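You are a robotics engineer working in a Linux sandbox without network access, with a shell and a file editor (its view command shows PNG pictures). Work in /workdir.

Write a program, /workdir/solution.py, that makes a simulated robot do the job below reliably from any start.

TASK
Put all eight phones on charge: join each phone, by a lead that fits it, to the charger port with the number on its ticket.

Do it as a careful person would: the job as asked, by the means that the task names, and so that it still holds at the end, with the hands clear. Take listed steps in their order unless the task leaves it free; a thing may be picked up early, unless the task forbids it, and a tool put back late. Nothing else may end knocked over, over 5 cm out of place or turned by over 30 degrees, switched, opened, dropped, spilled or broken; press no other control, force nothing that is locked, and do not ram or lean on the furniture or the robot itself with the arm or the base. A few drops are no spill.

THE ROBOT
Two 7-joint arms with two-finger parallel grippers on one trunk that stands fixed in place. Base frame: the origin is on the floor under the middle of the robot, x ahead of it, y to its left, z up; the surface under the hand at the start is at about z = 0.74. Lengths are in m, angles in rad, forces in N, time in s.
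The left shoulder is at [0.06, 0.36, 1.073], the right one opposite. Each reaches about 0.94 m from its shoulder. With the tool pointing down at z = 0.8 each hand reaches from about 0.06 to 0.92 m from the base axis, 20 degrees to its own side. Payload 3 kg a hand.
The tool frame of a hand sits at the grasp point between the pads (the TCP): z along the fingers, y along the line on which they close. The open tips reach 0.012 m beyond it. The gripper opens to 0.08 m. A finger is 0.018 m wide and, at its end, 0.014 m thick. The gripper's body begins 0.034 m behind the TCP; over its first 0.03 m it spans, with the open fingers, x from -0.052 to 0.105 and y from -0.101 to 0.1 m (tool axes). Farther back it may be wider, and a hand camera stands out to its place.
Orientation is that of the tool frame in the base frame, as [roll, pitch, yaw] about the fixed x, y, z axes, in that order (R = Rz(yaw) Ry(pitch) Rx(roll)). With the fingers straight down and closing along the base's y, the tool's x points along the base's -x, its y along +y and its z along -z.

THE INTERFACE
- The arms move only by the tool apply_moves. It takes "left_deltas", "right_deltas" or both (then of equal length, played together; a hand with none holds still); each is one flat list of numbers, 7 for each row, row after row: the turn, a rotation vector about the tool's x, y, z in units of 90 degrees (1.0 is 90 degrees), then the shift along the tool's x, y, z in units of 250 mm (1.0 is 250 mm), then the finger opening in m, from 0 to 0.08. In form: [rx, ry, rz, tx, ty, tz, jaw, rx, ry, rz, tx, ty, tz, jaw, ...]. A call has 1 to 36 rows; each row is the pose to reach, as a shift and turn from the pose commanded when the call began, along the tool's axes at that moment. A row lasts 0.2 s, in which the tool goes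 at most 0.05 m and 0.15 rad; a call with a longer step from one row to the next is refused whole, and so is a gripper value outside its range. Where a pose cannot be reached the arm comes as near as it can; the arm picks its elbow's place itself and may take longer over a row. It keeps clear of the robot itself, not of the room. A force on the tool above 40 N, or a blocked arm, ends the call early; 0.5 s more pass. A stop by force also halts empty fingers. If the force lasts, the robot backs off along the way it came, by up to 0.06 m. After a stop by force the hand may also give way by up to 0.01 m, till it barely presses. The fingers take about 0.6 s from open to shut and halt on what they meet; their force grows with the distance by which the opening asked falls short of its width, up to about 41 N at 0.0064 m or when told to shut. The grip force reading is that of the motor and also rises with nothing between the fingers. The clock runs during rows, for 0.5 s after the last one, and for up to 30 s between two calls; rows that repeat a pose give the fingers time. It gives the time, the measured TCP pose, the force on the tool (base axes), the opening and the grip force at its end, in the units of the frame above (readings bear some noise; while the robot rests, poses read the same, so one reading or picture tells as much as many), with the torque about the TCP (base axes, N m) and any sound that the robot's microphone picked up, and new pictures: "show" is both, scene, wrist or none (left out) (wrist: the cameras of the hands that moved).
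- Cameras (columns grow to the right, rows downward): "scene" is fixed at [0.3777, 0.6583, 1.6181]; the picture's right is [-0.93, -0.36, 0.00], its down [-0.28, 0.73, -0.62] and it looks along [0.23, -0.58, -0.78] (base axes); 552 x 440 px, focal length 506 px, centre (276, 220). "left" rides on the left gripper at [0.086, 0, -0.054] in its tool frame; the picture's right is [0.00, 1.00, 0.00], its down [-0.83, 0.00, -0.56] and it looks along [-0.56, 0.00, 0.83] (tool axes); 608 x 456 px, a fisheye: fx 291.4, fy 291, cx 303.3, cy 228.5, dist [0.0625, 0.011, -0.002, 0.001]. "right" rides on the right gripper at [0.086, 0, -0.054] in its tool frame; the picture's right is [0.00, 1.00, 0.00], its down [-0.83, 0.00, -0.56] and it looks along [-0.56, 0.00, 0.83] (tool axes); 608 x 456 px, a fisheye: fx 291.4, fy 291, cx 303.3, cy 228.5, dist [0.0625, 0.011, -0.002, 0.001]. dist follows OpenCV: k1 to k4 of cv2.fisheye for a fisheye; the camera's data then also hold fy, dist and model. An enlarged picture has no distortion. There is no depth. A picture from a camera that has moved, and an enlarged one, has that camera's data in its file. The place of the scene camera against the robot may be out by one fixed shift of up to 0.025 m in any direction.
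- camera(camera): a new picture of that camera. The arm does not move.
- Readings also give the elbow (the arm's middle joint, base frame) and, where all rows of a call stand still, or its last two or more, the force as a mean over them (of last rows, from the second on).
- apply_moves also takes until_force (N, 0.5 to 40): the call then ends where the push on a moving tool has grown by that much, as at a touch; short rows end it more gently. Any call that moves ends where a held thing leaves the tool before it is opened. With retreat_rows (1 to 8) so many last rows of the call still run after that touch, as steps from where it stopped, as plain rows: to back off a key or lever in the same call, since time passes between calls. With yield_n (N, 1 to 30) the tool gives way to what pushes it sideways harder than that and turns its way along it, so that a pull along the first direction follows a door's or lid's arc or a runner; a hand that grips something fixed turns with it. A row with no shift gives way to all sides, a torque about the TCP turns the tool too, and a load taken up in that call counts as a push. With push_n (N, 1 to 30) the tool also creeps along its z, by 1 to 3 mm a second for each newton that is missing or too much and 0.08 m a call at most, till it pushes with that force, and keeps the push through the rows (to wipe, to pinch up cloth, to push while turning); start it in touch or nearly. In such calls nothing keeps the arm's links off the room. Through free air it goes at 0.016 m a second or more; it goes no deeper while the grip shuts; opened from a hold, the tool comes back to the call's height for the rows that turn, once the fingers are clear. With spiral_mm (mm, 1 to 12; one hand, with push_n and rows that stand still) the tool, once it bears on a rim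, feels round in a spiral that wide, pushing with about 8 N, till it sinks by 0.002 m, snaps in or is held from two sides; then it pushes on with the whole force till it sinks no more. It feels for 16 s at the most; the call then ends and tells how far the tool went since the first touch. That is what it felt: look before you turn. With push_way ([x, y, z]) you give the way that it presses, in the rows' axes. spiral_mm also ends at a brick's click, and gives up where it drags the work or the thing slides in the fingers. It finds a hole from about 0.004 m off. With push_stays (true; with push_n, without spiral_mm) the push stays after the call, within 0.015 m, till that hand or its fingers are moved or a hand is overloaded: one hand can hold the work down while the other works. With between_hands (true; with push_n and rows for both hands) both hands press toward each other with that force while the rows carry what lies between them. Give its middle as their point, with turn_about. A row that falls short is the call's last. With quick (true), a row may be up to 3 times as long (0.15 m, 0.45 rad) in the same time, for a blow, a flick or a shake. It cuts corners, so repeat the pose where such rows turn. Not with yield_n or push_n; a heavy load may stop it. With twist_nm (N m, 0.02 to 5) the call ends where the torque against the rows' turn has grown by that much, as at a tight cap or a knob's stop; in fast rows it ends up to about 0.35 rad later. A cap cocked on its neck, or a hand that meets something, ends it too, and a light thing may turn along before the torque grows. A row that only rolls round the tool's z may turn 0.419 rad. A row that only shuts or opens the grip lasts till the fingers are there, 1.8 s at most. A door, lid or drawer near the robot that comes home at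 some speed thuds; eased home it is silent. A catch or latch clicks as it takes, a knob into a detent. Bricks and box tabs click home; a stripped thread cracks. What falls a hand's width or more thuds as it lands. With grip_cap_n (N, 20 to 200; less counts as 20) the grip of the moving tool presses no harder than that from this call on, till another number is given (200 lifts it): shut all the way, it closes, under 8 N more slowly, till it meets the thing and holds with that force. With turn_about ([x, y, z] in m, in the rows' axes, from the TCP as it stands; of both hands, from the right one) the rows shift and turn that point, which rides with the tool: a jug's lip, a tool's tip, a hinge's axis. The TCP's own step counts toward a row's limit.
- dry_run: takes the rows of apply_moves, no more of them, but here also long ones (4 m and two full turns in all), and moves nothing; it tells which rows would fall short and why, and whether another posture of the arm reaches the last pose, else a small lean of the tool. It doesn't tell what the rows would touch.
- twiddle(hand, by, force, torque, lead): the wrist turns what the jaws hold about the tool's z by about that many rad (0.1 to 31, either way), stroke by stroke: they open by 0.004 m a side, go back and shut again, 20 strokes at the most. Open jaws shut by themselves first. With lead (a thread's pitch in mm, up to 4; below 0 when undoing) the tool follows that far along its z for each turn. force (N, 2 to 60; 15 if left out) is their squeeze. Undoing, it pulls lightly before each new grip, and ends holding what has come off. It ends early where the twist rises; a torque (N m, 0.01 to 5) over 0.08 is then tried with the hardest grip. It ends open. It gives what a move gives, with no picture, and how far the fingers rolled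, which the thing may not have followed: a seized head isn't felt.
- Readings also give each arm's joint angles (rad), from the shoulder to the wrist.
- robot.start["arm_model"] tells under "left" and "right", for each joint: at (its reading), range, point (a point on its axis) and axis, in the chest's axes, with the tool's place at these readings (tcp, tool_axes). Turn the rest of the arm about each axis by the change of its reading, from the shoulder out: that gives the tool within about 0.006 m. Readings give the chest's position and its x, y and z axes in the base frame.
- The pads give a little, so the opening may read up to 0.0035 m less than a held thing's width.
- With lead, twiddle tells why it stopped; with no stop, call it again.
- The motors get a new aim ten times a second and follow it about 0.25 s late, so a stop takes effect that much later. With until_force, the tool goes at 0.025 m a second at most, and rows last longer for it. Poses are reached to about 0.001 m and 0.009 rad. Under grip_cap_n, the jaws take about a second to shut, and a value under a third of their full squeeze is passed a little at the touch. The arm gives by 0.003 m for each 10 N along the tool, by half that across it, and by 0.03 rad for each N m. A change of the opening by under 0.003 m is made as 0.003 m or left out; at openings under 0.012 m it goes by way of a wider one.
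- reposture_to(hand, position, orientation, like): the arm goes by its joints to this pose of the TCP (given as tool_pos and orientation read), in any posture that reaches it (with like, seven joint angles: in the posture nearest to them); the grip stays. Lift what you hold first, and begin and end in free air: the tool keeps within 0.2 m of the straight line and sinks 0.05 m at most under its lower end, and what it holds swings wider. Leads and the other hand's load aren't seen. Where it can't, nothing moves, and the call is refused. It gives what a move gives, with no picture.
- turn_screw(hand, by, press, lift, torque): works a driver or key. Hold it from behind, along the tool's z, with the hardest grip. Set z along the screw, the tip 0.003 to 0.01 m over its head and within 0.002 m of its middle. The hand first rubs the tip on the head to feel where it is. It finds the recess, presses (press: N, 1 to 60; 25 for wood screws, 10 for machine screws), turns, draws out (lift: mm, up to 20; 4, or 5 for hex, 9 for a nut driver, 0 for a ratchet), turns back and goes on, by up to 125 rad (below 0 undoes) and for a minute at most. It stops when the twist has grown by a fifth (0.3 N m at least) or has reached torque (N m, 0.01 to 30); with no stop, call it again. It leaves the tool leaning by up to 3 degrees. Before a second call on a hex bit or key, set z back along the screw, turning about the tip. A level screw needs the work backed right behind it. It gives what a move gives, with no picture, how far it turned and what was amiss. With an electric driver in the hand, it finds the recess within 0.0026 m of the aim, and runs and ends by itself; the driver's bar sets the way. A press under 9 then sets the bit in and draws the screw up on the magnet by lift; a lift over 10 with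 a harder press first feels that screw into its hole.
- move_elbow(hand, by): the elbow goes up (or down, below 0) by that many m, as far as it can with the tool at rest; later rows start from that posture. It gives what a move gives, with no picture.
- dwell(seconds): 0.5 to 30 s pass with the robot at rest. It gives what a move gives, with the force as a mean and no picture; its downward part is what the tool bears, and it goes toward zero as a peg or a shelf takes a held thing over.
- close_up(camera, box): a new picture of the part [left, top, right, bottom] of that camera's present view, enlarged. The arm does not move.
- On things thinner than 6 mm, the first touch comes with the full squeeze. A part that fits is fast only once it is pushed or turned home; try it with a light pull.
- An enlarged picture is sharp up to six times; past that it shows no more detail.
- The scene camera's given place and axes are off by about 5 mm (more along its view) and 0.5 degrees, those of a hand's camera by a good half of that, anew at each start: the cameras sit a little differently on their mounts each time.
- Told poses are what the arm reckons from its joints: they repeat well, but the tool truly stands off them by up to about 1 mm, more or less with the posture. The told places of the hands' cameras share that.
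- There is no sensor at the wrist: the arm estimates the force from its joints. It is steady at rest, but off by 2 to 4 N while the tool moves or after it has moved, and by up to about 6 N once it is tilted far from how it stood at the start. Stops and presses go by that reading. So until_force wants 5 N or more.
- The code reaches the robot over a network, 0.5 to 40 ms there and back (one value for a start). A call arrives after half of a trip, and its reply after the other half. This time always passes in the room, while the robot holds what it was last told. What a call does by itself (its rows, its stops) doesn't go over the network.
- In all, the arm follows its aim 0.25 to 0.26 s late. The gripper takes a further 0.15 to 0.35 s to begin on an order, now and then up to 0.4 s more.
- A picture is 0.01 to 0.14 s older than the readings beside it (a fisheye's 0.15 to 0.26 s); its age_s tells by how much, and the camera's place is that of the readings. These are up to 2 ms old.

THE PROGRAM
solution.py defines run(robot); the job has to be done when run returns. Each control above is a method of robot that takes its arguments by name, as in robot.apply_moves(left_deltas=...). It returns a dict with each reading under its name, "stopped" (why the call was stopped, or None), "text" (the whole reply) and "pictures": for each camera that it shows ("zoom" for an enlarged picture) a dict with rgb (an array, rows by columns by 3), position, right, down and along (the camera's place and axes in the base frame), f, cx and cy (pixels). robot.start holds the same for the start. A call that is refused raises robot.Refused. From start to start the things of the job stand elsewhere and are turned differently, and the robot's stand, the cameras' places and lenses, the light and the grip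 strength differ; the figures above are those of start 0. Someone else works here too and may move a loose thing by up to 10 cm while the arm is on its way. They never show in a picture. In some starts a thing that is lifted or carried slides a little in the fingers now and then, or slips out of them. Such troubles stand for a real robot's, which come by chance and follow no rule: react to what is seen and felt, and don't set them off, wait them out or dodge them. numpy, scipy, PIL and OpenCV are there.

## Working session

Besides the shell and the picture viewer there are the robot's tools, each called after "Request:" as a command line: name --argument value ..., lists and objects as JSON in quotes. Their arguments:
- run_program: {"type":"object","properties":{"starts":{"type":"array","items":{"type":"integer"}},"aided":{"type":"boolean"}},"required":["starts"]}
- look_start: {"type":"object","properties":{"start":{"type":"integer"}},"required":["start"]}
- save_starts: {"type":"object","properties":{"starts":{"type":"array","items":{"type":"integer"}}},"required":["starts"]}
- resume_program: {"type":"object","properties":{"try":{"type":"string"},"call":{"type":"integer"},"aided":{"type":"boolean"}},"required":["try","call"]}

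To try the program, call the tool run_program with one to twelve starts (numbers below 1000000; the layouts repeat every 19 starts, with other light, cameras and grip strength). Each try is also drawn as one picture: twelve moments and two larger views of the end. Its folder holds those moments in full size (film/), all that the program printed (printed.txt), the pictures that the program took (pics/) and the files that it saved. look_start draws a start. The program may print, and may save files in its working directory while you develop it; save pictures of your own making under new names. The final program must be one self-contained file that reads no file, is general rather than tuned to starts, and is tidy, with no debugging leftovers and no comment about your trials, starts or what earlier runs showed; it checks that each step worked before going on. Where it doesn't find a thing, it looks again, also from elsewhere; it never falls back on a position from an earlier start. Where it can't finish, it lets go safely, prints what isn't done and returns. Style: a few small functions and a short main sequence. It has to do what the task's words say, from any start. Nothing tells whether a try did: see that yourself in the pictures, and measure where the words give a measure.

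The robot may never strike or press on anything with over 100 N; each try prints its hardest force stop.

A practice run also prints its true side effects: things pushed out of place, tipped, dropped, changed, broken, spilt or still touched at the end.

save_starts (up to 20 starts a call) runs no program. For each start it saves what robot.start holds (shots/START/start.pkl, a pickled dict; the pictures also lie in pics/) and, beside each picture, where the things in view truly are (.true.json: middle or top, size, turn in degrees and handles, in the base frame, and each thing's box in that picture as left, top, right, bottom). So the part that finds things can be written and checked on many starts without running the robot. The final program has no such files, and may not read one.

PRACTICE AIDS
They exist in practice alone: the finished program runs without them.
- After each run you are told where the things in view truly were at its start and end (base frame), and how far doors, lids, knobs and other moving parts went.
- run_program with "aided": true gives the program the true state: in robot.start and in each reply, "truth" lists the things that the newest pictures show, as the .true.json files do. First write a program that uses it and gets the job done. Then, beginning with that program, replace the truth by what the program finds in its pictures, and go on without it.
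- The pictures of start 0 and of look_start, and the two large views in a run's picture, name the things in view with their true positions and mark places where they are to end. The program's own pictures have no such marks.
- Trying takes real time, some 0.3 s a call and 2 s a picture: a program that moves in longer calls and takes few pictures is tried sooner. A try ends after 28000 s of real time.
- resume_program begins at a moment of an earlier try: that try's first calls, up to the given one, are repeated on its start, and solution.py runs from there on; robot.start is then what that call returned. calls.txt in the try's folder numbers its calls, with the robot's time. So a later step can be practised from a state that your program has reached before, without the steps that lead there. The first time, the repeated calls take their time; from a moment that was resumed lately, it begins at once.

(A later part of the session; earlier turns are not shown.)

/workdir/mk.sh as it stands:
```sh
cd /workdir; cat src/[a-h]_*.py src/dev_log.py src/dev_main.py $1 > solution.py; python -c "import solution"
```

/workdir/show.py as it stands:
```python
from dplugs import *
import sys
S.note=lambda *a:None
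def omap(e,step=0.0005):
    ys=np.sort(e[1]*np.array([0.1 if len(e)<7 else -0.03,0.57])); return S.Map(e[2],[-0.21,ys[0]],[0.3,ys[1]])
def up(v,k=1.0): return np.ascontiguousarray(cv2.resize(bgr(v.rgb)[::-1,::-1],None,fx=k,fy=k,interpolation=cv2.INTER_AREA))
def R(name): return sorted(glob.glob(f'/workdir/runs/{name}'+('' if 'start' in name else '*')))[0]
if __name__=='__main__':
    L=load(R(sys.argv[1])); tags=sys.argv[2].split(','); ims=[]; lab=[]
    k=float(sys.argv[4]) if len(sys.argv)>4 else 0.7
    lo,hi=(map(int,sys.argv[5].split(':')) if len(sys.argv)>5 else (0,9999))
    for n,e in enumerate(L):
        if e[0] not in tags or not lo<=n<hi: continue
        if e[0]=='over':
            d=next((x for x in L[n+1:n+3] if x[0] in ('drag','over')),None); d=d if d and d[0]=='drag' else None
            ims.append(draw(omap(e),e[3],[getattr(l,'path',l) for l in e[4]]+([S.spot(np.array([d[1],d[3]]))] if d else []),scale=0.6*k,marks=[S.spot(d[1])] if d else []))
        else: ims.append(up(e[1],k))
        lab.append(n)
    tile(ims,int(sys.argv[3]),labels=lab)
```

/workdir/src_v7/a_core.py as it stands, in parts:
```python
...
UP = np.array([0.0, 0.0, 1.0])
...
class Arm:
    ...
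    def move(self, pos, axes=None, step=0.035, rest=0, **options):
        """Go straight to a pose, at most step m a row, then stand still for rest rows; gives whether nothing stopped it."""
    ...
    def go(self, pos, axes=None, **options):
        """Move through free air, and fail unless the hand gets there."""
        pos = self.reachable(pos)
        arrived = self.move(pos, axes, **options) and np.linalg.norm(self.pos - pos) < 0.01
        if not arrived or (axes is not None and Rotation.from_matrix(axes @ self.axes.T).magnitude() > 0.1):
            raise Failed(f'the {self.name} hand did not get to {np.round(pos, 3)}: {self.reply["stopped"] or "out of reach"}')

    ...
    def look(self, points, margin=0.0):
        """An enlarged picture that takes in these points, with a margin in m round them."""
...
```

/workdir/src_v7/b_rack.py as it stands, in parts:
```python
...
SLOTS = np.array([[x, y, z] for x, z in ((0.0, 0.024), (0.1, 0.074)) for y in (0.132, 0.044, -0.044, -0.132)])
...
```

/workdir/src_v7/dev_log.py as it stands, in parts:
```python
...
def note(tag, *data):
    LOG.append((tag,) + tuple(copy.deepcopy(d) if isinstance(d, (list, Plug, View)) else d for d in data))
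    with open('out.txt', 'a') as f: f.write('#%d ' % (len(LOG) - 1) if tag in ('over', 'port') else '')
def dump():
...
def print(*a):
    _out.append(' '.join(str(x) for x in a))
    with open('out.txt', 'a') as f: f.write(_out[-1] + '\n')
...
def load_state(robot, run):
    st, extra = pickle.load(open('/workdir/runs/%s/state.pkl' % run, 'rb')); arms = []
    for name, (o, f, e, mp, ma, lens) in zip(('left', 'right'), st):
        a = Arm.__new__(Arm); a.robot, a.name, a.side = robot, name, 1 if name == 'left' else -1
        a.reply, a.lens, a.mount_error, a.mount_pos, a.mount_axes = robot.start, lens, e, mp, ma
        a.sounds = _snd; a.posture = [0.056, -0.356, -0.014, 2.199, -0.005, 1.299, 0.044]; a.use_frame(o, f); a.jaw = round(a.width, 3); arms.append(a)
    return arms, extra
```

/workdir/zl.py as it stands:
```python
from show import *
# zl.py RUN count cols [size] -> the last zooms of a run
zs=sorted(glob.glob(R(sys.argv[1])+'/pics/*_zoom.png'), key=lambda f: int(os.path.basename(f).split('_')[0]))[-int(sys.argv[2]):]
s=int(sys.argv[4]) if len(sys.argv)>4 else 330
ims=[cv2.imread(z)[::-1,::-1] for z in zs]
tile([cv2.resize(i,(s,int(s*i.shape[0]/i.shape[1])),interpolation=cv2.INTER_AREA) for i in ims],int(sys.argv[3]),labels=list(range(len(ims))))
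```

```bash
cd /workdir; cat runs/057_start41/out.txt; python zl.py 057 6 6
```

```text
open 340.2 [-0.0161  0.1303  0.0391] [-0.9999  0.2005 -1.1   ] 0.0151 []
rest 341.3 [-0.0161  0.1302  0.0391] [-0.9999  0.2005 -1.    ] 0.0151 []
rest 342.4 [-0.0161  0.1302  0.0391] [-0.8999  0.1005 -1.1   ] 0.0151 []
rest 343.4 [-0.0161  0.1302  0.0391] [-0.8999  0.1005 -1.1   ] 0.0151 []
rest 344.5 [-0.0161  0.1302  0.0391] [-0.9001 -0.0995 -1.1   ] 0.0151 []
up 345.7 [-0.0102  0.1308  0.0839] [-0.0998  0.3001 -2.3   ] 0.0151 []
```

View /workdir/view/t.png

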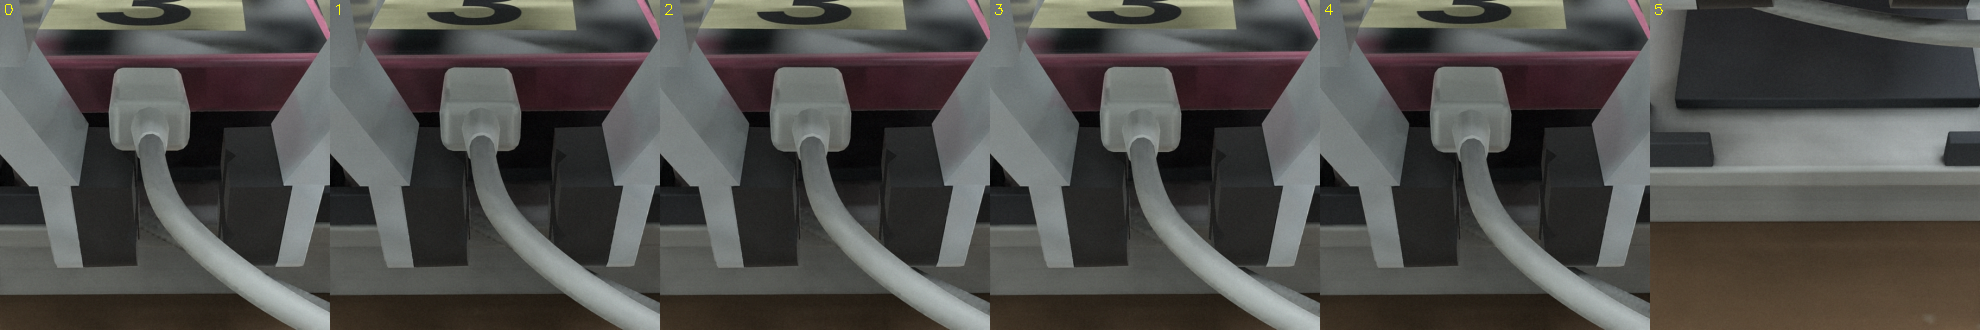

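```bash
cd /workdir
cat > src/x_exp30.py <<'E'

def run(robot):
    arms, numbers = load_state(robot, '053_start41'); arm = arms[0]; arm.jaw = 0
    port = SLOTS[0] + 0.0053 * UP
    def shot(tag):
        note('g', arm.look(port - [0.0, 0, 0], 0.03)); print(tag, round(arm.reply['time'], 2), arm.pos, arm.force, arm.width, arm.sounds)
    try:
        shot('start')
        for i in range(13):
            arm.move(arm.pos - [0.001, 0, 0], rest=1); shot('back %d' % (i + 1))
        print(arm.reply['text'])
        arm.move(arm.pos + [0.016, 0, 0], until_force=24, step=0.001); shot('push'); print(arm.reply['text'][:700])
    finally: dump()
E
sh mk.sh src/x_exp30.py
```

```text
(no output)
```

Request:
resume_program --try "053_start41" --call 219

```text
start 41: the program ran to its end; ended at 354 s after 29 calls; force stops 0; side effects: cs lead3 b is still touched; cs lead3 is still touched; picture: runs/058_start41/film.png
truly, at the start (base frame, m): short white lead middle [0.442, 0.242, 0.742]; white usb a plug middle [0.601, 0.224, 0.744], turned -112.0 degrees; white usb c plug middle [0.527, 0.219, 0.743], turned -112.0 degrees; short white lead middle [0.594, -0.363, 0.746]; white usb a plug middle [0.73, -0.289, 0.744], turned -61.0 degrees; white usb c plug middle [0.688, -0.349, 0.743], turned -61.0 degrees; short black lead middle [0.521, 0.416, 0.739]; black usb a plug middle [0.674, 0.37, 0.744], turned -112.0 degrees; black round plug middle [0.602, 0.364, 0.745], turned -112.0 degrees; short white lead middle [0.444, -0.383, 0.742]; white usb a plug middle [0.6, -0.415, 0.744], turned -106.0 degrees; white usb c plug middle [0.528, -0.427, 0.743], turned -106.0 degrees; short white lead middle [0.409, 0.31, 0.742]; white usb a plug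 middle [0.567, 0.287, 0.744], turned -103.0 degrees; white usb c plug middle [0.495, 0.271, 0.743], turned -103.0 degrees; short black lead middle [0.456, -0.276, 0.742]
truly, at the end (base frame, m): short white lead middle [0.519, 0.044, 0.806]; white usb a plug middle [0.685, -0.027, 0.876], turned -91.0 degrees; white usb c plug middle [0.462, 0.057, 0.77], turned -90.0 degrees; short white lead middle [0.594, -0.363, 0.746]; white usb a plug middle [0.73, -0.289, 0.744], turned -61.0 degrees; white usb c plug middle [0.688, -0.349, 0.743], turned -61.0 degrees; short black lead middle [0.566, 0.045, 0.822]; black usb a plug middle [0.685, 0.005, 0.876], turned -90.0 degrees; black round plug middle [0.563, -0.031, 0.822], turned -90.0 degrees; short white lead middle [0.444, -0.383, 0.742]; white usb a plug middle [0.6, -0.415, 0.744], turned -106.0 degrees; white usb c plug middle [0.528, -0.427, 0.743], turned -106.0 degrees; short white lead middle [0.583, 0.042, 0.825]; white usb a plug middle [0.685, -0.059, 0.876], turned -90.0 degrees; white usb c plug middle [0.562, 0.057, 0.819], turned -90.0 degrees; short black lead middle [0.456, -0.276, 0.742]
```

```bash
cd /workdir; cut -c1-420 runs/058_start41/out.txt | grep -v "^right_\|^chest\|^left_"; python zl.py 058 15 8 250
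```

```text
start 337.7 [-0.016   0.1302  0.0394] [-16.7996   0.7088   4.4   ] 0.0111 []
back 1 338.6 [-0.016   0.1303  0.0393] [-14.9997   0.5078   3.6   ] 0.0111 []
back 2 339.6 [-0.016   0.1302  0.0393] [-12.8994   1.1067   3.1   ] 0.0111 []
back 3 340.6 [-0.016   0.1303  0.0393] [-9.5001 -0.095   1.6   ] 0.0111 []
back 4 341.6 [-0.016   0.1303  0.0393] [-7.3997  0.6039  1.3   ] 0.0111 []
back 5 342.5 [-0.016   0.1303  0.0393] [-4.3004 -0.6978 -0.1   ] 0.0111 []
back 6 343.5 [-0.016   0.1303  0.0392] [-1.9003 -0.499  -0.3   ] 0.0111 []
back 7 344.5 [-0.0165  0.1306  0.0395] [-0.9001 -0.1995  0.4   ] 0.0111 []
back 8 345.4 [-0.0165  0.1305  0.0395] [ 1.5003  0.5992 -0.6   ] 0.0111 []
back 9 346.4 [-0.0165  0.1305  0.0395] [ 5.0995 -0.9027 -1.8   ] 0.0111 []
back 10 347.4 [-0.0166  0.1305  0.0395] [ 7.3999 -0.2039 -2.4   ] 0.0111 []
back 11 348.4 [-0.0166  0.1305  0.0395] [11.0991 -1.7058 -3.4   ] 0.0111 []
back 12 349.3 [-0.0166  0.1305  0.0395] [11.199  -1.9059 -3.5   ] 0.0111 []
back 13 350.3 [-0.0166  0.1305  0.0395] [13.4995 -1.0071 -4.    ] 0.0111 []
time: 350.3
left joints allow a turn about the tool's z of: [5.061, -2.094]
push 354.3 [-0.0157  0.1305  0.0395] [-22.8988   2.212    6.5   ] 0.0111 []
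time: 354.3
left joints allow a turn about the tool's z of: [5.061, -2.094]
```

View /workdir/view/t.png

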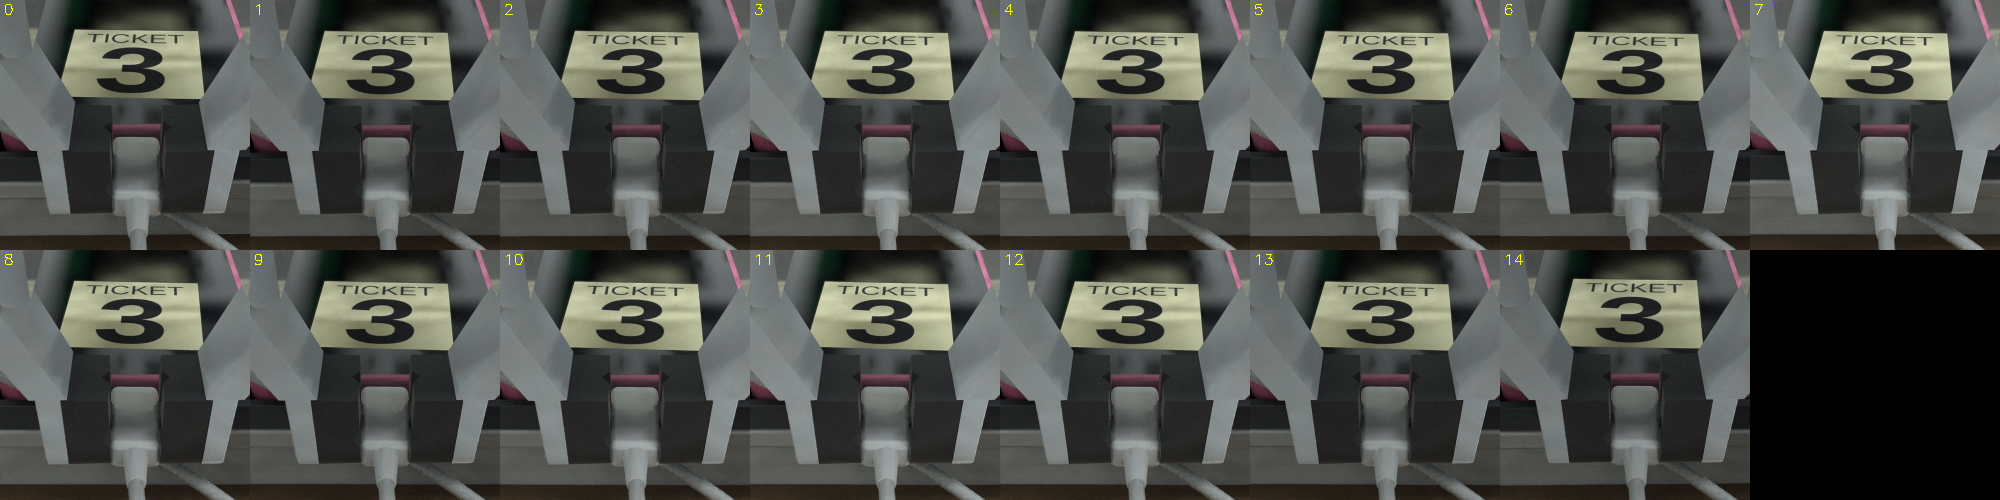

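```bash
cd /workdir
cat > src/x_exp30.py <<'E'

def run(robot):
    arms, numbers = load_state(robot, '053_start41'); arm = arms[0]; arm.jaw = 0
    def shot(tag): print(tag, round(arm.reply['time'], 2), arm.pos, arm.force.round(1), arm.width, arm.sounds)
    try:
        for rep in range(2):
            shot('start')
            arm.move(arm.pos + [min(arm.force[0] + 5, 0) / 2600, 0, 0]); shot('ease')
            for i in range(18):
                arm.move(arm.pos - [0.0002, 0, 0]); shot('back %d' % (i + 1))
            arm.move(arm.pos + [0.016, 0, 0], until_force=20, step=0.001); print(arm.reply['stopped'])
    finally: dump()
E
sh mk.sh src/x_exp30.py
```

```text
(no output)
```

Request:
resume_program --try "053_start41" --call 219

```text
start 41: the program ran to its end; ended at 371 s after 40 calls; force stops 0; side effects: cs lead3 b is still touched; cs lead3 is still touched; picture: runs/059_start41/film.png
truly, at the start (base frame, m): short white lead middle [0.442, 0.242, 0.742]; white usb a plug middle [0.601, 0.224, 0.744], turned -112.0 degrees; white usb c plug middle [0.527, 0.219, 0.743], turned -112.0 degrees; short white lead middle [0.594, -0.363, 0.746]; white usb a plug middle [0.73, -0.289, 0.744], turned -61.0 degrees; white usb c plug middle [0.688, -0.349, 0.743], turned -61.0 degrees; short black lead middle [0.521, 0.416, 0.739]; black usb a plug middle [0.674, 0.37, 0.744], turned -112.0 degrees; black round plug middle [0.602, 0.364, 0.745], turned -112.0 degrees; short white lead middle [0.444, -0.383, 0.742]; white usb a plug middle [0.6, -0.415, 0.744], turned -106.0 degrees; white usb c plug middle [0.528, -0.427, 0.743], turned -106.0 degrees; short white lead middle [0.409, 0.31, 0.742]; white usb a plug middle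 [0.567, 0.287, 0.744], turned -103.0 degrees; white usb c plug middle [0.495, 0.271, 0.743], turned -103.0 degrees; short black lead middle [0.456, -0.276, 0.742]
truly, at the end (base frame, m): short white lead middle [0.519, 0.044, 0.806]; white usb a plug middle [0.685, -0.027, 0.876], turned -91.0 degrees; white usb c plug middle [0.462, 0.057, 0.77], turned -90.0 degrees; short white lead middle [0.594, -0.363, 0.746]; white usb a plug middle [0.73, -0.289, 0.744], turned -61.0 degrees; white usb c plug middle [0.688, -0.349, 0.743], turned -61.0 degrees; short black lead middle [0.566, 0.045, 0.822]; black usb a plug middle [0.685, 0.005, 0.876], turned -90.0 degrees; black round plug middle [0.563, -0.031, 0.822], turned -90.0 degrees; short white lead middle [0.444, -0.383, 0.742]; white usb a plug middle [0.6, -0.415, 0.744], turned -106.0 degrees; white usb c plug middle [0.528, -0.427, 0.743], turned -106.0 degrees; short white lead middle [0.583, 0.042, 0.825]; white usb a plug middle [0.685, -0.059, 0.876], turned -90.0 degrees; white usb c plug middle [0.562, 0.057, 0.819], turned -90.0 degrees; short black lead middle [0.456, -0.276, 0.742]
```

```bash
cd /workdir; cut -c1-320 runs/059_start41/out.txt
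```

```text
start 337.7 [-0.016   0.1302  0.0394] [-16.8   0.7   4.4] 0.0111 []
ease 338.4 [-0.016   0.1303  0.0393] [-7.4  0.7  1.2] 0.0111 []
back 1 339.1 [-0.016   0.1303  0.0393] [-7.3  0.5  1.2] 0.0111 []
back 2 339.9 [-0.016   0.1304  0.0393] [-4.2 -0.9 -0.1] 0.0111 []
back 3 340.6 [-0.016   0.1304  0.0393] [-4.1 -0.7 -0.2] 0.0111 []
back 4 341.3 [-0.016   0.1304  0.0393] [-4.3 -0.7  0. ] 0.0111 []
back 5 342.1 [-0.016   0.1304  0.0393] [-4.2 -0.7  0. ] 0.0111 []
back 6 342.8 [-0.016   0.1304  0.0393] [-4.2 -0.6  0.1] 0.0111 []
back 7 343.5 [-0.016   0.1304  0.0393] [-4.2 -0.8  0.1] 0.0111 []
back 8 344.3 [-0.016   0.1303  0.0392] [-1.9 -0.2 -0.3] 0.0111 []
back 9 345.0 [-0.016   0.1303  0.0392] [-1.7 -0.6 -0.1] 0.0111 []
back 10 345.7 [-0.016   0.1303  0.0392] [-1.5 -0.4 -0.2] 0.0111 []
back 11 346.5 [-0.016   0.1303  0.0392] [-1.5 -0.6 -0.2] 0.0111 []
back 12 347.2 [-0.016   0.1303  0.0392] [-1.6 -0.7  0. ] 0.0111 []
back 13 347.9 [-0.0166  0.1306  0.0394] [ 0.6 -0.8  0. ] 0.0111 []
back 14 348.7 [-0.0166  0.1306  0.0394] [-0.8 -0.8 -0.1] 0.0111 []
back 15 349.4 [-0.0166  0.1306  0.0394] [-0.9 -0.7  0. ] 0.0111 []
back 16 350.1 [-0.0166  0.1305  0.0394] [ 1.4 -0.  -0.5] 0.0111 []
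back 17 350.9 [-0.0166  0.1305  0.0394] [ 1.5 -0.  -0.5] 0.0111 []
back 18 351.6 [-0.0166  0.1305  0.0394] [ 1.6 -0.  -0.4] 0.0111 []
stopped in row 12 (left hand): the force on the tool changed by as much as was asked; the commanded pose now lies on the row's line, as far along as the tool got
start 354.4 [-0.0159  0.1305  0.0396] [-1.4  0.2 -0.8] 0.0111 []
ease 355.2 [-0.0159  0.1304  0.0394] [-1.2  0.1 -0.8] 0.0111 []
back 1 355.9 [-0.0159  0.1304  0.0394] [-0.3 -0.4 -1.3] 0.0111 []
back 2 356.6 [-0.0159  0.1304  0.0394] [-0.4 -0.4 -1.4] 0.0111 []
back 3 357.4 [-0.0159  0.1304  0.0394] [-0.2 -0.4 -1.3] 0.0111 []
back 4 358.1 [-0.0159  0.1304  0.0394] [-0.3 -0.4 -1.2] 0.0111 []
back 5 358.8 [-0.0159  0.1304  0.0394] [-0.2 -0.4 -1.4] 0.0111 []
back 6 359.6 [-0.0164  0.13    0.0394] [ 1.2  0.2 -0.7] 0.0111 []
back 7 360.3 [-0.0166  0.1301  0.0396] [ 1.5 -0.  -0.8] 0.0111 []
back 8 361.0 [-0.0166  0.1301  0.0396] [ 1.4 -0.  -0.9] 0.0111 []
back 9 361.8 [-0.0166  0.1301  0.0396] [ 1.5 -0.1 -0.8] 0.0111 []
back 10 362.5 [-0.0168  0.1302  0.0396] [ 4.  -1.  -1.5] 0.0111 []
back 11 363.2 [-0.0168  0.1302  0.0396] [ 4.  -1.  -1.5] 0.0111 []
back 12 364.0 [-0.0168  0.1302  0.0396] [ 4.  -1.  -1.5] 0.0111 []
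back 13 364.7 [-0.0168  0.1302  0.0396] [ 4.  -1.1 -1.5] 0.0111 []
back 14 365.4 [-0.0168  0.1302  0.0396] [ 3.9 -1.  -1.5] 0.0111 []
back 15 366.2 [-0.0168  0.1302  0.0396] [ 4.1 -1.2 -1.7] 0.0111 []
back 16 366.9 [-0.0168  0.1302  0.0396] [ 6.8 -0.6 -2.2] 0.0111 []
back 17 367.6 [-0.0168  0.1302  0.0396] [ 6.8 -0.7 -2.2] 0.0111 []
back 18 368.4 [-0.0168  0.1302  0.0396] [ 6.6 -0.6 -2.4] 0.0111 []
stopped in row 13 (left hand): the force on the tool changed by as much as was asked; the commanded pose now lies on the row's line, as far along as the tool got
```

```bash
cd /workdir && sh mk.sh && wc -l src/*.py solution.py && cat src/a_core.py src/b_rack.py
```

```text
   213 src/a_core.py
   183 src/b_rack.py
   197 src/c_plugs.py
   168 src/d_leads.py
    39 src/dev_log.py
    16 src/dev_main.py
   135 src/e_plan.py
    49 src/explore_base.py
   356 src/f_hands.py
   217 src/g_job.py
    69 src/x_exp1.py
    31 src/x_exp10.py
    38 src/x_exp11.py
    34 src/x_exp12.py
    44 src/x_exp13.py
    11 src/x_exp14.py
    18 src/x_exp15.py
    18 src/x_exp16.py
    15 src/x_exp17.py
    16 src/x_exp18.py
    27 src/x_exp19.py
    16 src/x_exp2.py
     9 src/x_exp20.py
    18 src/x_exp21.py
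    20 src/x_exp22.py
    20 src/x_exp23.py
    16 src/x_exp24.py
    13 src/x_exp25.py
    12 src/x_exp26.py
    18 src/x_exp27.py
    22 src/x_exp28.py
     9 src/x_exp29.py
    29 src/x_exp3.py
    12 src/x_exp30.py
    14 src/x_exp4.py
    12 src/x_exp5.py
    12 src/x_exp6.py
    30 src/x_exp7.py
    18 src/x_exp8.py
    22 src/x_exp9.py
    55 src/x_help.py
     8 src/x_setup.py
    36 src/x_survey.py
     8 src/x_t.py
  1524 solution.py
  3847 total
"""Put eight phones on charge: join each one to the charger port that its ticket names."""
from collections import namedtuple
from contextlib import suppress
from itertools import combinations, product

import numpy as np
import cv2
from scipy import ndimage
from scipy.optimize import least_squares, linear_sum_assignment, minimize
from scipy.spatial import cKDTree
from scipy.spatial.transform import Rotation

UP = np.array([0.0, 0.0, 1.0])
TABLE_Z = 0.74
FINGER_TIP = 0.012      # how far the fingers reach beyond the TCP
NEAR, FAR = 0.3, 0.79   # how near to and far from its shoulder an upright hand can work


class Failed(Exception):
    """A step did not work."""


# ---------------------------------------------------------------- geometry

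def turn(yaw=0.0, pitch=0.0, roll=0.0):
    """Axes of a thing that heads along yaw, with its nose raised by pitch."""
    return Rotation.from_euler('xyz', [roll, -pitch, yaw]).as_matrix()


def tool_axes(yaw=0.0, pitch=0.0, roll=0.0):
    """Fingers down, camera looking along yaw; pitch leans the finger tips that way."""
    return turn(yaw, pitch, roll) @ np.diag([-1.0, 1.0, -1.0])


def wrap(angle):
    return (angle + np.pi) % (2 * np.pi) - np.pi


def flat(points):
    """Places on the table as complex numbers."""
    return np.asarray(points)[..., :2] @ [1, 1j]


def spot(place, z=0.0):
    return np.stack([place.real, place.imag, z + 0 * place.real], axis=-1)


def ramp(value, low, high):
    return np.clip((value - low) / (high - low), 0, 1)


def plane(origin, down, across, rows, cols):
    """A grid of points in space: origin + rows * down + cols * across."""
    return (np.asarray(origin) + np.multiply.outer(rows, down)[:, None]
            + np.multiply.outer(cols, across)[None])


def span(half, step):
    n = round(half / step)
    return np.arange(-n, n + 1) * step


def peak(score):
    """Row and column of the highest score, to a fraction of a cell."""
    index = np.unravel_index(np.argmax(score), score.shape)
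    place = np.array(index, float)
    for axis, i in enumerate(index):
        if 0 < i < score.shape[axis] - 1:
            a, b, c = np.moveaxis(score, axis, -1)[index[:axis] + index[axis + 1:]][i - 1:i + 2]
            place[axis] += 0.5 * (a - c) / min(a - 2 * b + c, -1e-9)
    return place


# ---------------------------------------------------------------- cameras and arms

class View:
    """An enlarged (pinhole) picture of a hand's camera, with the mount's error taken out."""

    def __init__(self, picture, arm):
        self.rgb = np.ascontiguousarray(picture['rgb'])
        self.f = float(picture['f'])
        self.centre = np.array([picture['cx'], picture['cy']]) - 0.5
        self.told_pos, self.told_axes = arm.camera_pose(picture)
        self.correct(arm.mount_error)

    def correct(self, mount_error):
        self.pos = self.told_pos + self.told_axes @ mount_error[:3]
        self.axes = self.told_axes @ Rotation.from_rotvec(mount_error[3:]).as_matrix()

    def project(self, points):
        local = (points - self.pos) @ self.axes
        return local[..., :2] / np.maximum(local[..., 2:], 1e-6) * self.f + self.centre

    def inset(self, points):
        """How many pixels inside the picture's border points show."""
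        pixels = self.project(points)
        return np.minimum(pixels, np.array(self.rgb.shape[1::-1]) - 1 - pixels).min(axis=-1)

    def sees(self, points, margin=0):
        return self.inset(points) >= margin

    def sample(self, grid):
        """The colours seen at a grid of points in space."""
        pixels = self.project(grid).astype(np.float32)
        return cv2.remap(self.rgb, pixels[..., 0], pixels[..., 1], cv2.INTER_LINEAR,
                         borderMode=cv2.BORDER_REPLICATE).astype(np.float32)


class Arm:
    """One arm with its gripper and camera. Poses are in the frame set by use_frame, at first the base frame."""

    def __init__(self, robot, name, sounds):
        self.robot, self.name, self.side = robot, name, 1 if name == 'left' else -1
        self.reply, self.lens = robot.start, robot.start['pictures'][name]
        self.jaw, self.sounds, self.posture = 0.08, sounds, list(robot.start[name + '_joint angles'])
        self.use_frame(np.zeros(3), np.eye(3))
        pos, axes = self.camera_pose(self.lens)
        self.mount_pos, self.mount_axes = self.axes.T @ (pos - self.pos), self.axes.T @ axes
        self.mount_error = np.zeros(6)

    def use_frame(self, origin, axes):
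        self.origin, self.frame = origin, axes
        self.shoulder = flat(([0.06, self.side * 0.36, 0] - origin) @ axes)
        self.read(self.reply)

    def camera_pose(self, picture):
        axes = Rotation.from_matrix(np.array([picture['right'], picture['down'], picture['along']], float).T)
        return (picture['position'] - self.origin) @ self.frame, self.frame.T @ axes.as_matrix()

    def read(self, reply):
        self.reply = reply
        self.pos = (reply[self.name + '_tool_pos'] - self.origin) @ self.frame
        self.axes = self.frame.T @ Rotation.from_euler('xyz', reply[self.name + '_orientation']).as_matrix()
        self.force = reply[self.name + '_force'] @ self.frame  # dev
        self.width = reply[self.name + '_width']
        return reply

    def reachable(self, pos):
        """The nearest place to pos that is not too close to the shoulder."""
        out, least = flat(pos) - self.shoulder, NEAR - 0.02 + 0.025 * ramp(pos[2] + self.origin[2] - TABLE_Z, 0.03, 0.12)
        return spot(self.shoulder + out * max(least / abs(out), 1), pos[2])

    def play(self, rows, **options):
        """Run rows of (turn, shift), given in the frame's axes from the present pose."""
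        deltas = [[*(spin @ self.axes / (np.pi / 2)), *(shift @ self.axes / 0.25), self.jaw] for spin, shift in rows]
        return self.read(self.listen(self.robot.apply_moves(**{self.name + '_deltas': np.ravel(deltas).tolist()}, **options)))

    def move(self, pos, axes=None, step=0.035, rest=0, **options):
        """Go straight to a pose, at most step m a row, then stand still for rest rows; gives whether nothing stopped it."""
        spin = np.zeros(3) if axes is None else Rotation.from_matrix(axes @ self.axes.T).as_rotvec()
        if abs(np.angle(flat(-self.axes[:, 0])) + spin[2]) > np.pi:     # the short way round would overturn the wrist
            return self.move((self.pos + pos) / 2, tool_axes(), step) and self.move(pos, axes, step, rest, **options)
        count = int(max(np.linalg.norm(pos - self.pos) / step, np.linalg.norm(spin) / 0.13)) + 1
        shares = (np.minimum(np.arange(1, count + rest + 1), count) / count)[:36]
        rows = [(spin * s, self.reachable(self.pos + s * (pos - self.pos)) - self.pos) for s in shares]
        return not self.play(rows, **options)['stopped'] and (shares[-1] == 1 or self.move(pos, axes, step, rest, **options))

    def go(self, pos, axes=None, **options):
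        """Move through free air, and fail unless the hand gets there."""
        pos = self.reachable(pos)
        arrived = self.move(pos, axes, **options) and np.linalg.norm(self.pos - pos) < 0.01
        if not arrived or (axes is not None and Rotation.from_matrix(axes @ self.axes.T).magnitude() > 0.1):
            raise Failed(f'the {self.name} hand did not get to {np.round(pos, 3)}: {self.reply["stopped"] or "out of reach"}')

    def rise(self, height):
        if self.pos[2] < height - 0.005:
            self.move(spot(flat(self.pos), height))

    def unwind(self):
        """Bring the elbow back upright where it has swung aside, and open it where it is folded shut."""
        joints, out = self.name + '_joint angles', flat(self.pos) - self.shoulder
        if self.reply[joints][3] > 3:
            self.move(self.pos + spot(0.04 * out / abs(out)))
        if abs(self.reply[joints][2]) > 0.7:
            with suppress(self.robot.Refused):
                self.read(self.robot.reposture_to(hand=self.name, position=list(self.reply[self.name + '_tool_pos']),
                                                  orientation=list(self.reply[self.name + '_orientation']), like=self.posture))

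    def listen(self, reply):
        self.sounds += [line for line in reply['text'].splitlines() if line.startswith('heard')]
        return reply

    def heard(self, sound):
        """Whether this sound has come since it was last asked for."""
        count, self.sounds[:] = len(self.sounds), [line for line in self.sounds if sound not in line]
        return len(self.sounds) < count

    def grip(self, opening):
        self.jaw = float(opening)
        self.move(self.pos, rest=3)

    def holds(self, width):
        """Whether the fingers are shut on a thing about this wide."""
        return self.jaw == 0 and -0.0022 < self.width - width < 0.0004

    def pixels(self, points):
        """Where points lie in the hand camera's present fisheye view."""
        local = (points - self.pos - self.axes @ self.mount_pos) @ (self.axes @ self.mount_axes)
        radius = np.maximum(np.hypot(local[:, 0], local[:, 1]), 1e-9)
        angle = np.arctan2(radius, local[:, 2])
        bent = angle * np.polyval([*self.lens['dist'][::-1], 1.0], angle ** 2)
        return local[:, :2] * (bent / radius)[:, None] * self.lens['f'] + [self.lens['cx'], self.lens['cy']]

    def look(self, points, margin=0.0):
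        """An enlarged picture that takes in these points, with a margin in m round them."""
        corners = margin * np.vstack([np.eye(3), -np.eye(3)])
        pixels = self.pixels((np.reshape(points, (-1, 1, 3)) + corners).reshape(-1, 3))
        size = np.array(self.lens['rgb'].shape[1::-1])
        low = np.clip(pixels.min(0), 0, size - 40)
        high = np.clip(pixels.max(0), low + 40, size)
        reply = self.listen(self.robot.close_up(camera=self.name, box=[*low.tolist(), *high.tolist()]))
        return View(reply['pictures']['zoom'], self)


# ---------------------------------------------------------------- the rack

# Rack frame: origin on the table under the middle of the lower row of phone ports, x into the ports.
SLOTS = np.array([[x, y, z] for x, z in ((0.0, 0.024), (0.1, 0.074)) for y in (0.132, 0.044, -0.044, -0.132)])
TICKET_AT = np.array([0.0365, 0.0, 0.0115])     # from a slot's floor under the port
PORT_HEIGHTS = {'C': 0.0053, 'round': 0.0077}   # over a slot's floor
PLAIN = 0.6                                     # how plainly an empty port shows at least
PORT_SIZES = {'C': (0.0099, 0.0037), 'round': (0.0069, 0.0069), 'A': (0.0127, 0.0052)}
CHARGER_PORTS = np.array([[0.222, 0.112 - 0.032 * i, 0.136] for i in range(8)])
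DIGITS = """
..###..  .#####.  .#####.  ...###.  .#####.  ..####.  #######  .#####.
#####..  ###.###  ###.###  ...###.  ###....  .##.###  ....###  ###.###
#..##..  ##...##  .#...##  ..####.  ##.....  ##.....  ....##.  ##...##
...##..  ....###  ....##.  .##.##.  ######.  ##.##..  ....##.  .##.##.
...##..  ...###.  ..####.  .#..##.  ###.###  #######  ...##..  .#####.
...##..  ..###..  .....##  ##..##.  .....##  ##...##  ..##...  ##...##
...##..  .##....  ##...##  #######  .....##  ##...##  ..##...  ##...##
..###..  #######  ###.###  ....##.  ###.###  .##.###  ..##...  ###.###
#######  #######  .#####.  ....##.  .#####.  ..####.  .###...  .#####.
"""


def ticket_colour(rgb):
    """High on the pale yellow of a ticket."""
    pale = np.minimum(rgb[..., 0], rgb[..., 1])
    return pale * np.clip((pale - rgb[..., 2]) / (0.12 * pale + 1) + 0.3, 0.2, 1) * np.clip(rgb[..., 2] / (0.5 * pale + 1), 0, 1)


def find_rack(view):
    """The rack's origin and yaw, roughly, from the two rows of tickets; None if they don't show."""
    step = 0.003
    xs, ys = np.arange(0.2, 0.95, step), np.arange(-0.55, 0.55, step)
    tickets = SLOTS + TICKET_AT
    maps = {}
    for z in set(tickets[:, 2]):
        grid = plane([0, 0, TABLE_Z + z], [1, 0, 0], [0, 1, 0], xs, ys)
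        colour = ticket_colour(view.sample(grid)) * view.sees(grid)
        maps[z] = np.sqrt(np.maximum(cv2.blur(colour, (13, 13)) - cv2.blur(colour, (21, 21)), 0))
    best = (0, None, None)
    for yaw in span(0.3, 0.03):
        total = sum(ndimage.shift(maps[z], -(turn(yaw) @ [x, y, 0])[:2] / step, order=0) for x, y, z in tickets)
        if total.max() > best[0]:
            row, col = peak(total)
            best = (total.max(), np.array([xs[0] + row * step, ys[0] + col * step, TABLE_Z]), yaw)
    return best


def ticket_corners(view, middle):
    """The corners of the ticket near middle, on the level of middle; None if it isn't plainly seen."""
    step = 0.0005
    grid = plane(middle, [1, 0, 0], [0, 1, 0], span(0.04, step), span(0.04, step))
    colour = ticket_colour(view.sample(grid))
    paper = colour > 0.6 * np.percentile(colour[50:110, 50:110], 80)
    labels, _ = ndimage.label(ndimage.binary_opening(ndimage.binary_fill_holes(paper), iterations=5))
    if not labels[80, 80]:
        return None
    box = cv2.boxPoints(cv2.minAreaRect(np.argwhere(labels == labels[80, 80]).astype(np.float32)))
    lines, offsets = [], span(4, 0.25)
    for a, b in zip(box, np.roll(box, -1, 0)):
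        out = np.array([b[1] - a[1], a[0] - b[0]]) / np.linalg.norm(b - a)
        out *= np.sign(out @ (a - box.mean(0)))
        strip = plane(a, b - a, out, np.linspace(0.1, 0.9, 30), offsets)
        drop = -np.gradient(ndimage.map_coordinates(colour, strip.transpose(2, 0, 1), order=1), axis=1)
        drop = np.maximum(drop - 0.4 * drop.max(1, keepdims=True), 0) + 1e-9
        edge = strip[:, len(offsets) // 2] + np.outer(drop @ offsets / drop.sum(1), out)
        dx, dy, x, y = cv2.fitLine(edge.astype(np.float32), cv2.DIST_HUBER, 0.3, 0.01, 0.01).ravel()
        lines.append([-dy, dx, dy * x - dx * y])
    crossings = np.cross(lines, np.roll(lines, -1, 0))
    local = (crossings[:, :2] / crossings[:, 2:] - 80) * step
    local = local[np.argsort(np.arctan2(*(local - local.mean(0)).T[::-1]))]
    corners = middle + np.c_[local, np.zeros(4)]
    sides = np.linalg.norm(local - np.roll(local, 1, 0), axis=1)
    return corners if np.all(abs(sides - 0.0415) < 0.004) and view.sees(corners, 3).all() else None


def fit_mounts(sightings):
    """Both cameras' mount errors and the tickets' corners, from (hand, view, ticket, corners) sightings."""
    hand, ticket = (np.array([s[i] for s in sightings]) for i in (0, 2))
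    pos, axes = np.array([s[1].told_pos for s in sightings]), np.array([s[1].told_axes for s in sightings])
    rays = np.array([(s[3] - s[1].pos) @ s[1].axes for s in sightings])
    rays /= np.linalg.norm(rays, axis=2, keepdims=True)

    def misses(x):
        errors, corners = x[:12].reshape(2, 6), x[12:].reshape(8, 4, 3)
        local = (corners[ticket] - pos[:, None]) @ axes - errors[hand, None, :3]
        local = local @ Rotation.from_rotvec(errors[:, 3:]).as_matrix()[hand]
        return np.r_[np.cross(rays, local).ravel(), 0.03 * x[:12]]

    guess = [np.median([s[3] for s in sightings if s[2] == i], axis=0) for i in range(8)]
    fit = least_squares(misses, np.r_[np.zeros(12), np.ravel(guess)], loss='soft_l1', f_scale=0.0002, x_scale=0.001)
    return fit.x[:12].reshape(2, 6), fit.x[12:].reshape(8, 4, 3)


def glyph(ink):
    """The largest mark in a picture, cut out and scaled for comparing."""
    labels, _ = ndimage.label(ink)
    rows, cols = np.nonzero(labels == np.argmax(np.bincount(labels[labels > 0])))
    mark = np.float32(ink[rows.min():rows.max() + 1, cols.min():cols.max() + 1])
    mark = cv2.GaussianBlur(cv2.resize(mark, (16, 24), interpolation=cv2.INTER_AREA), (0, 0), 1.0)
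    return ((mark - mark.mean()) / np.linalg.norm(mark - mark.mean())).ravel()


def ticket_glyph(view, corners):
    up, left = (corners[1] + corners[2]) / 2 - corners.mean(0), (corners[2] + corners[3]) / 2 - corners.mean(0)
    grey = view.sample(plane(corners.mean(0), -up, -left, np.linspace(-0.55, 0.92, 74), span(0.7, 0.02))).mean(-1)
    return glyph(grey < np.mean(np.percentile(grey, [5, 90])))


def read_tickets(glyphs):
    """The numbers 1 to 8, shared out among the tickets' glyphs by their likeness."""
    drawn = np.array([[c == '#' for c in row] for row in DIGITS.split()]).reshape(9, 8, 7)
    digits = [glyph(np.kron(drawn[:, n], np.ones((4, 4))) > 0) for n in range(8)]
    return linear_sum_assignment(np.array(glyphs) @ np.array(digits).T, maximize=True)[1] + 1


def find_port(view, guess, name):
    """The middle of a port of this kind near guess, by its bright rim, and how plainly it shows."""
    step, within, (width, height) = 0.0001, 0.0025, PORT_SIZES[name]
    face = np.log(view.sample(plane(guess, UP, [0, 1, 0], *[span(0.009 + within, step)] * 2)).min(-1) + 15)
    y, z = np.meshgrid(span(0.009, step), span(0.009, step))
    beside, above = abs(y) - width / 2, abs(z) - height / 2
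    outside = np.hypot(y, z) - width / 2 if name == 'round' else np.maximum(beside, above)
    score = 1
    for side in ((beside > above) & (y > 0), (beside > above) & (y < 0), (beside <= above) & (z > 0), (beside <= above) & (z < 0)):
        bands = [np.float32(side * np.exp(-0.5 * ((outside - at) / 0.00018) ** 2)) for at in (-0.0004, 0.0003, 0.001)]
        inner, rim, outer = (cv2.matchTemplate(face, band / band.sum(), cv2.TM_CCORR) for band in bands)
        score = score * (np.maximum(rim - inner, 0) + np.maximum(rim - outer, 0)) ** 0.25
    row, col = peak(score) * step - within
    return guess + [0, col, row], score.max()


def park(arm):
    """Take the hand up and out to its own side."""
    place = ([0.42, arm.side * 0.45, 1.1] - arm.origin) @ arm.frame
    arm.rise(place[2] - 0.1)
    arm.move(place, arm.frame.T @ tool_axes())


def locate_rack(arms):
    """Find the rack from above and make it the arms' frame."""
    left, right = arms
    park(right)
    for x, y, z in ((0.48, 0.0, 1.12), (0.42, 0.08, 1.2), (0.54, -0.05, 1.2)):
        left.move(np.array([x, y, z]), tool_axes(0, -0.15), rest=1)
        score, origin, yaw = find_rack(left.look([[0.33, 0.32, 0.78], [0.33, -0.38, 0.78], [0.8, 0.32, 0.8], [0.8, -0.38, 0.8]]))
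        if score > 30:
            for arm in arms:
                arm.use_frame(origin, turn(yaw))
            return
    raise Failed('the rack of phones was not found')


def sight_tickets(arm):
    """Look at the tickets from several sides; gives (hand, view, ticket, corners) for each one plainly seen."""
    sightings = []
    for x, y, z, yaw, pitch, roll in ((0.08, 0.04, 0.24, 0, 0, 0), (0.06, 0.04, 0.22, -1.1, 0, 0), (0.06, 0.04, 0.22, 0, 0, 0.35),
                                      (0.06, 0, 0.22, 1, 0, 0), (0.03, 0.1, 0.17, 0, 0.2, 0), (0.06, 0.1, 0.2, 0, -0.25, -0.3)):
        arm.move(np.array([x, arm.side * y, z]), tool_axes(arm.side * yaw, pitch, arm.side * roll), rest=2)
        view = arm.look(SLOTS + TICKET_AT, 0.03)
        for ticket, middle in enumerate(SLOTS + TICKET_AT):
            corners = ticket_corners(view, middle)
            if corners is not None:
                sightings.append((int(arm.side < 0), view, ticket, corners))
    park(arm)
    return sightings


def calibrate(arms):
    """Set both cameras and the rack's frame right by the tickets; gives each slot's ticket number and phone's thickness."""
    sightings = sight_tickets(arms[0]) + sight_tickets(arms[1])
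    if len({ticket for _, _, ticket, _ in sightings}) < 8:
        raise Failed('not all eight tickets were seen')
    errors, corners = fit_mounts(sightings)
    middles = corners.mean(1)
    skew = np.polyfit(middles[:, 1], (middles - SLOTS)[:, 0], 1)[0]
    offset = (middles - (SLOTS + TICKET_AT) @ turn(-skew).T).mean(0) * [1, 1, 0]
    for arm, error in zip(arms, errors):
        arm.mount_error = error
        arm.use_frame(arm.origin + arm.frame @ offset, arm.frame @ turn(-skew))
    numbers = read_tickets([np.mean([ticket_glyph(view, seen) for _, view, i, seen in sightings if i == ticket], axis=0)
                            for ticket in range(8)])
    return list(zip(numbers, (middles - SLOTS)[:, 2]))
```

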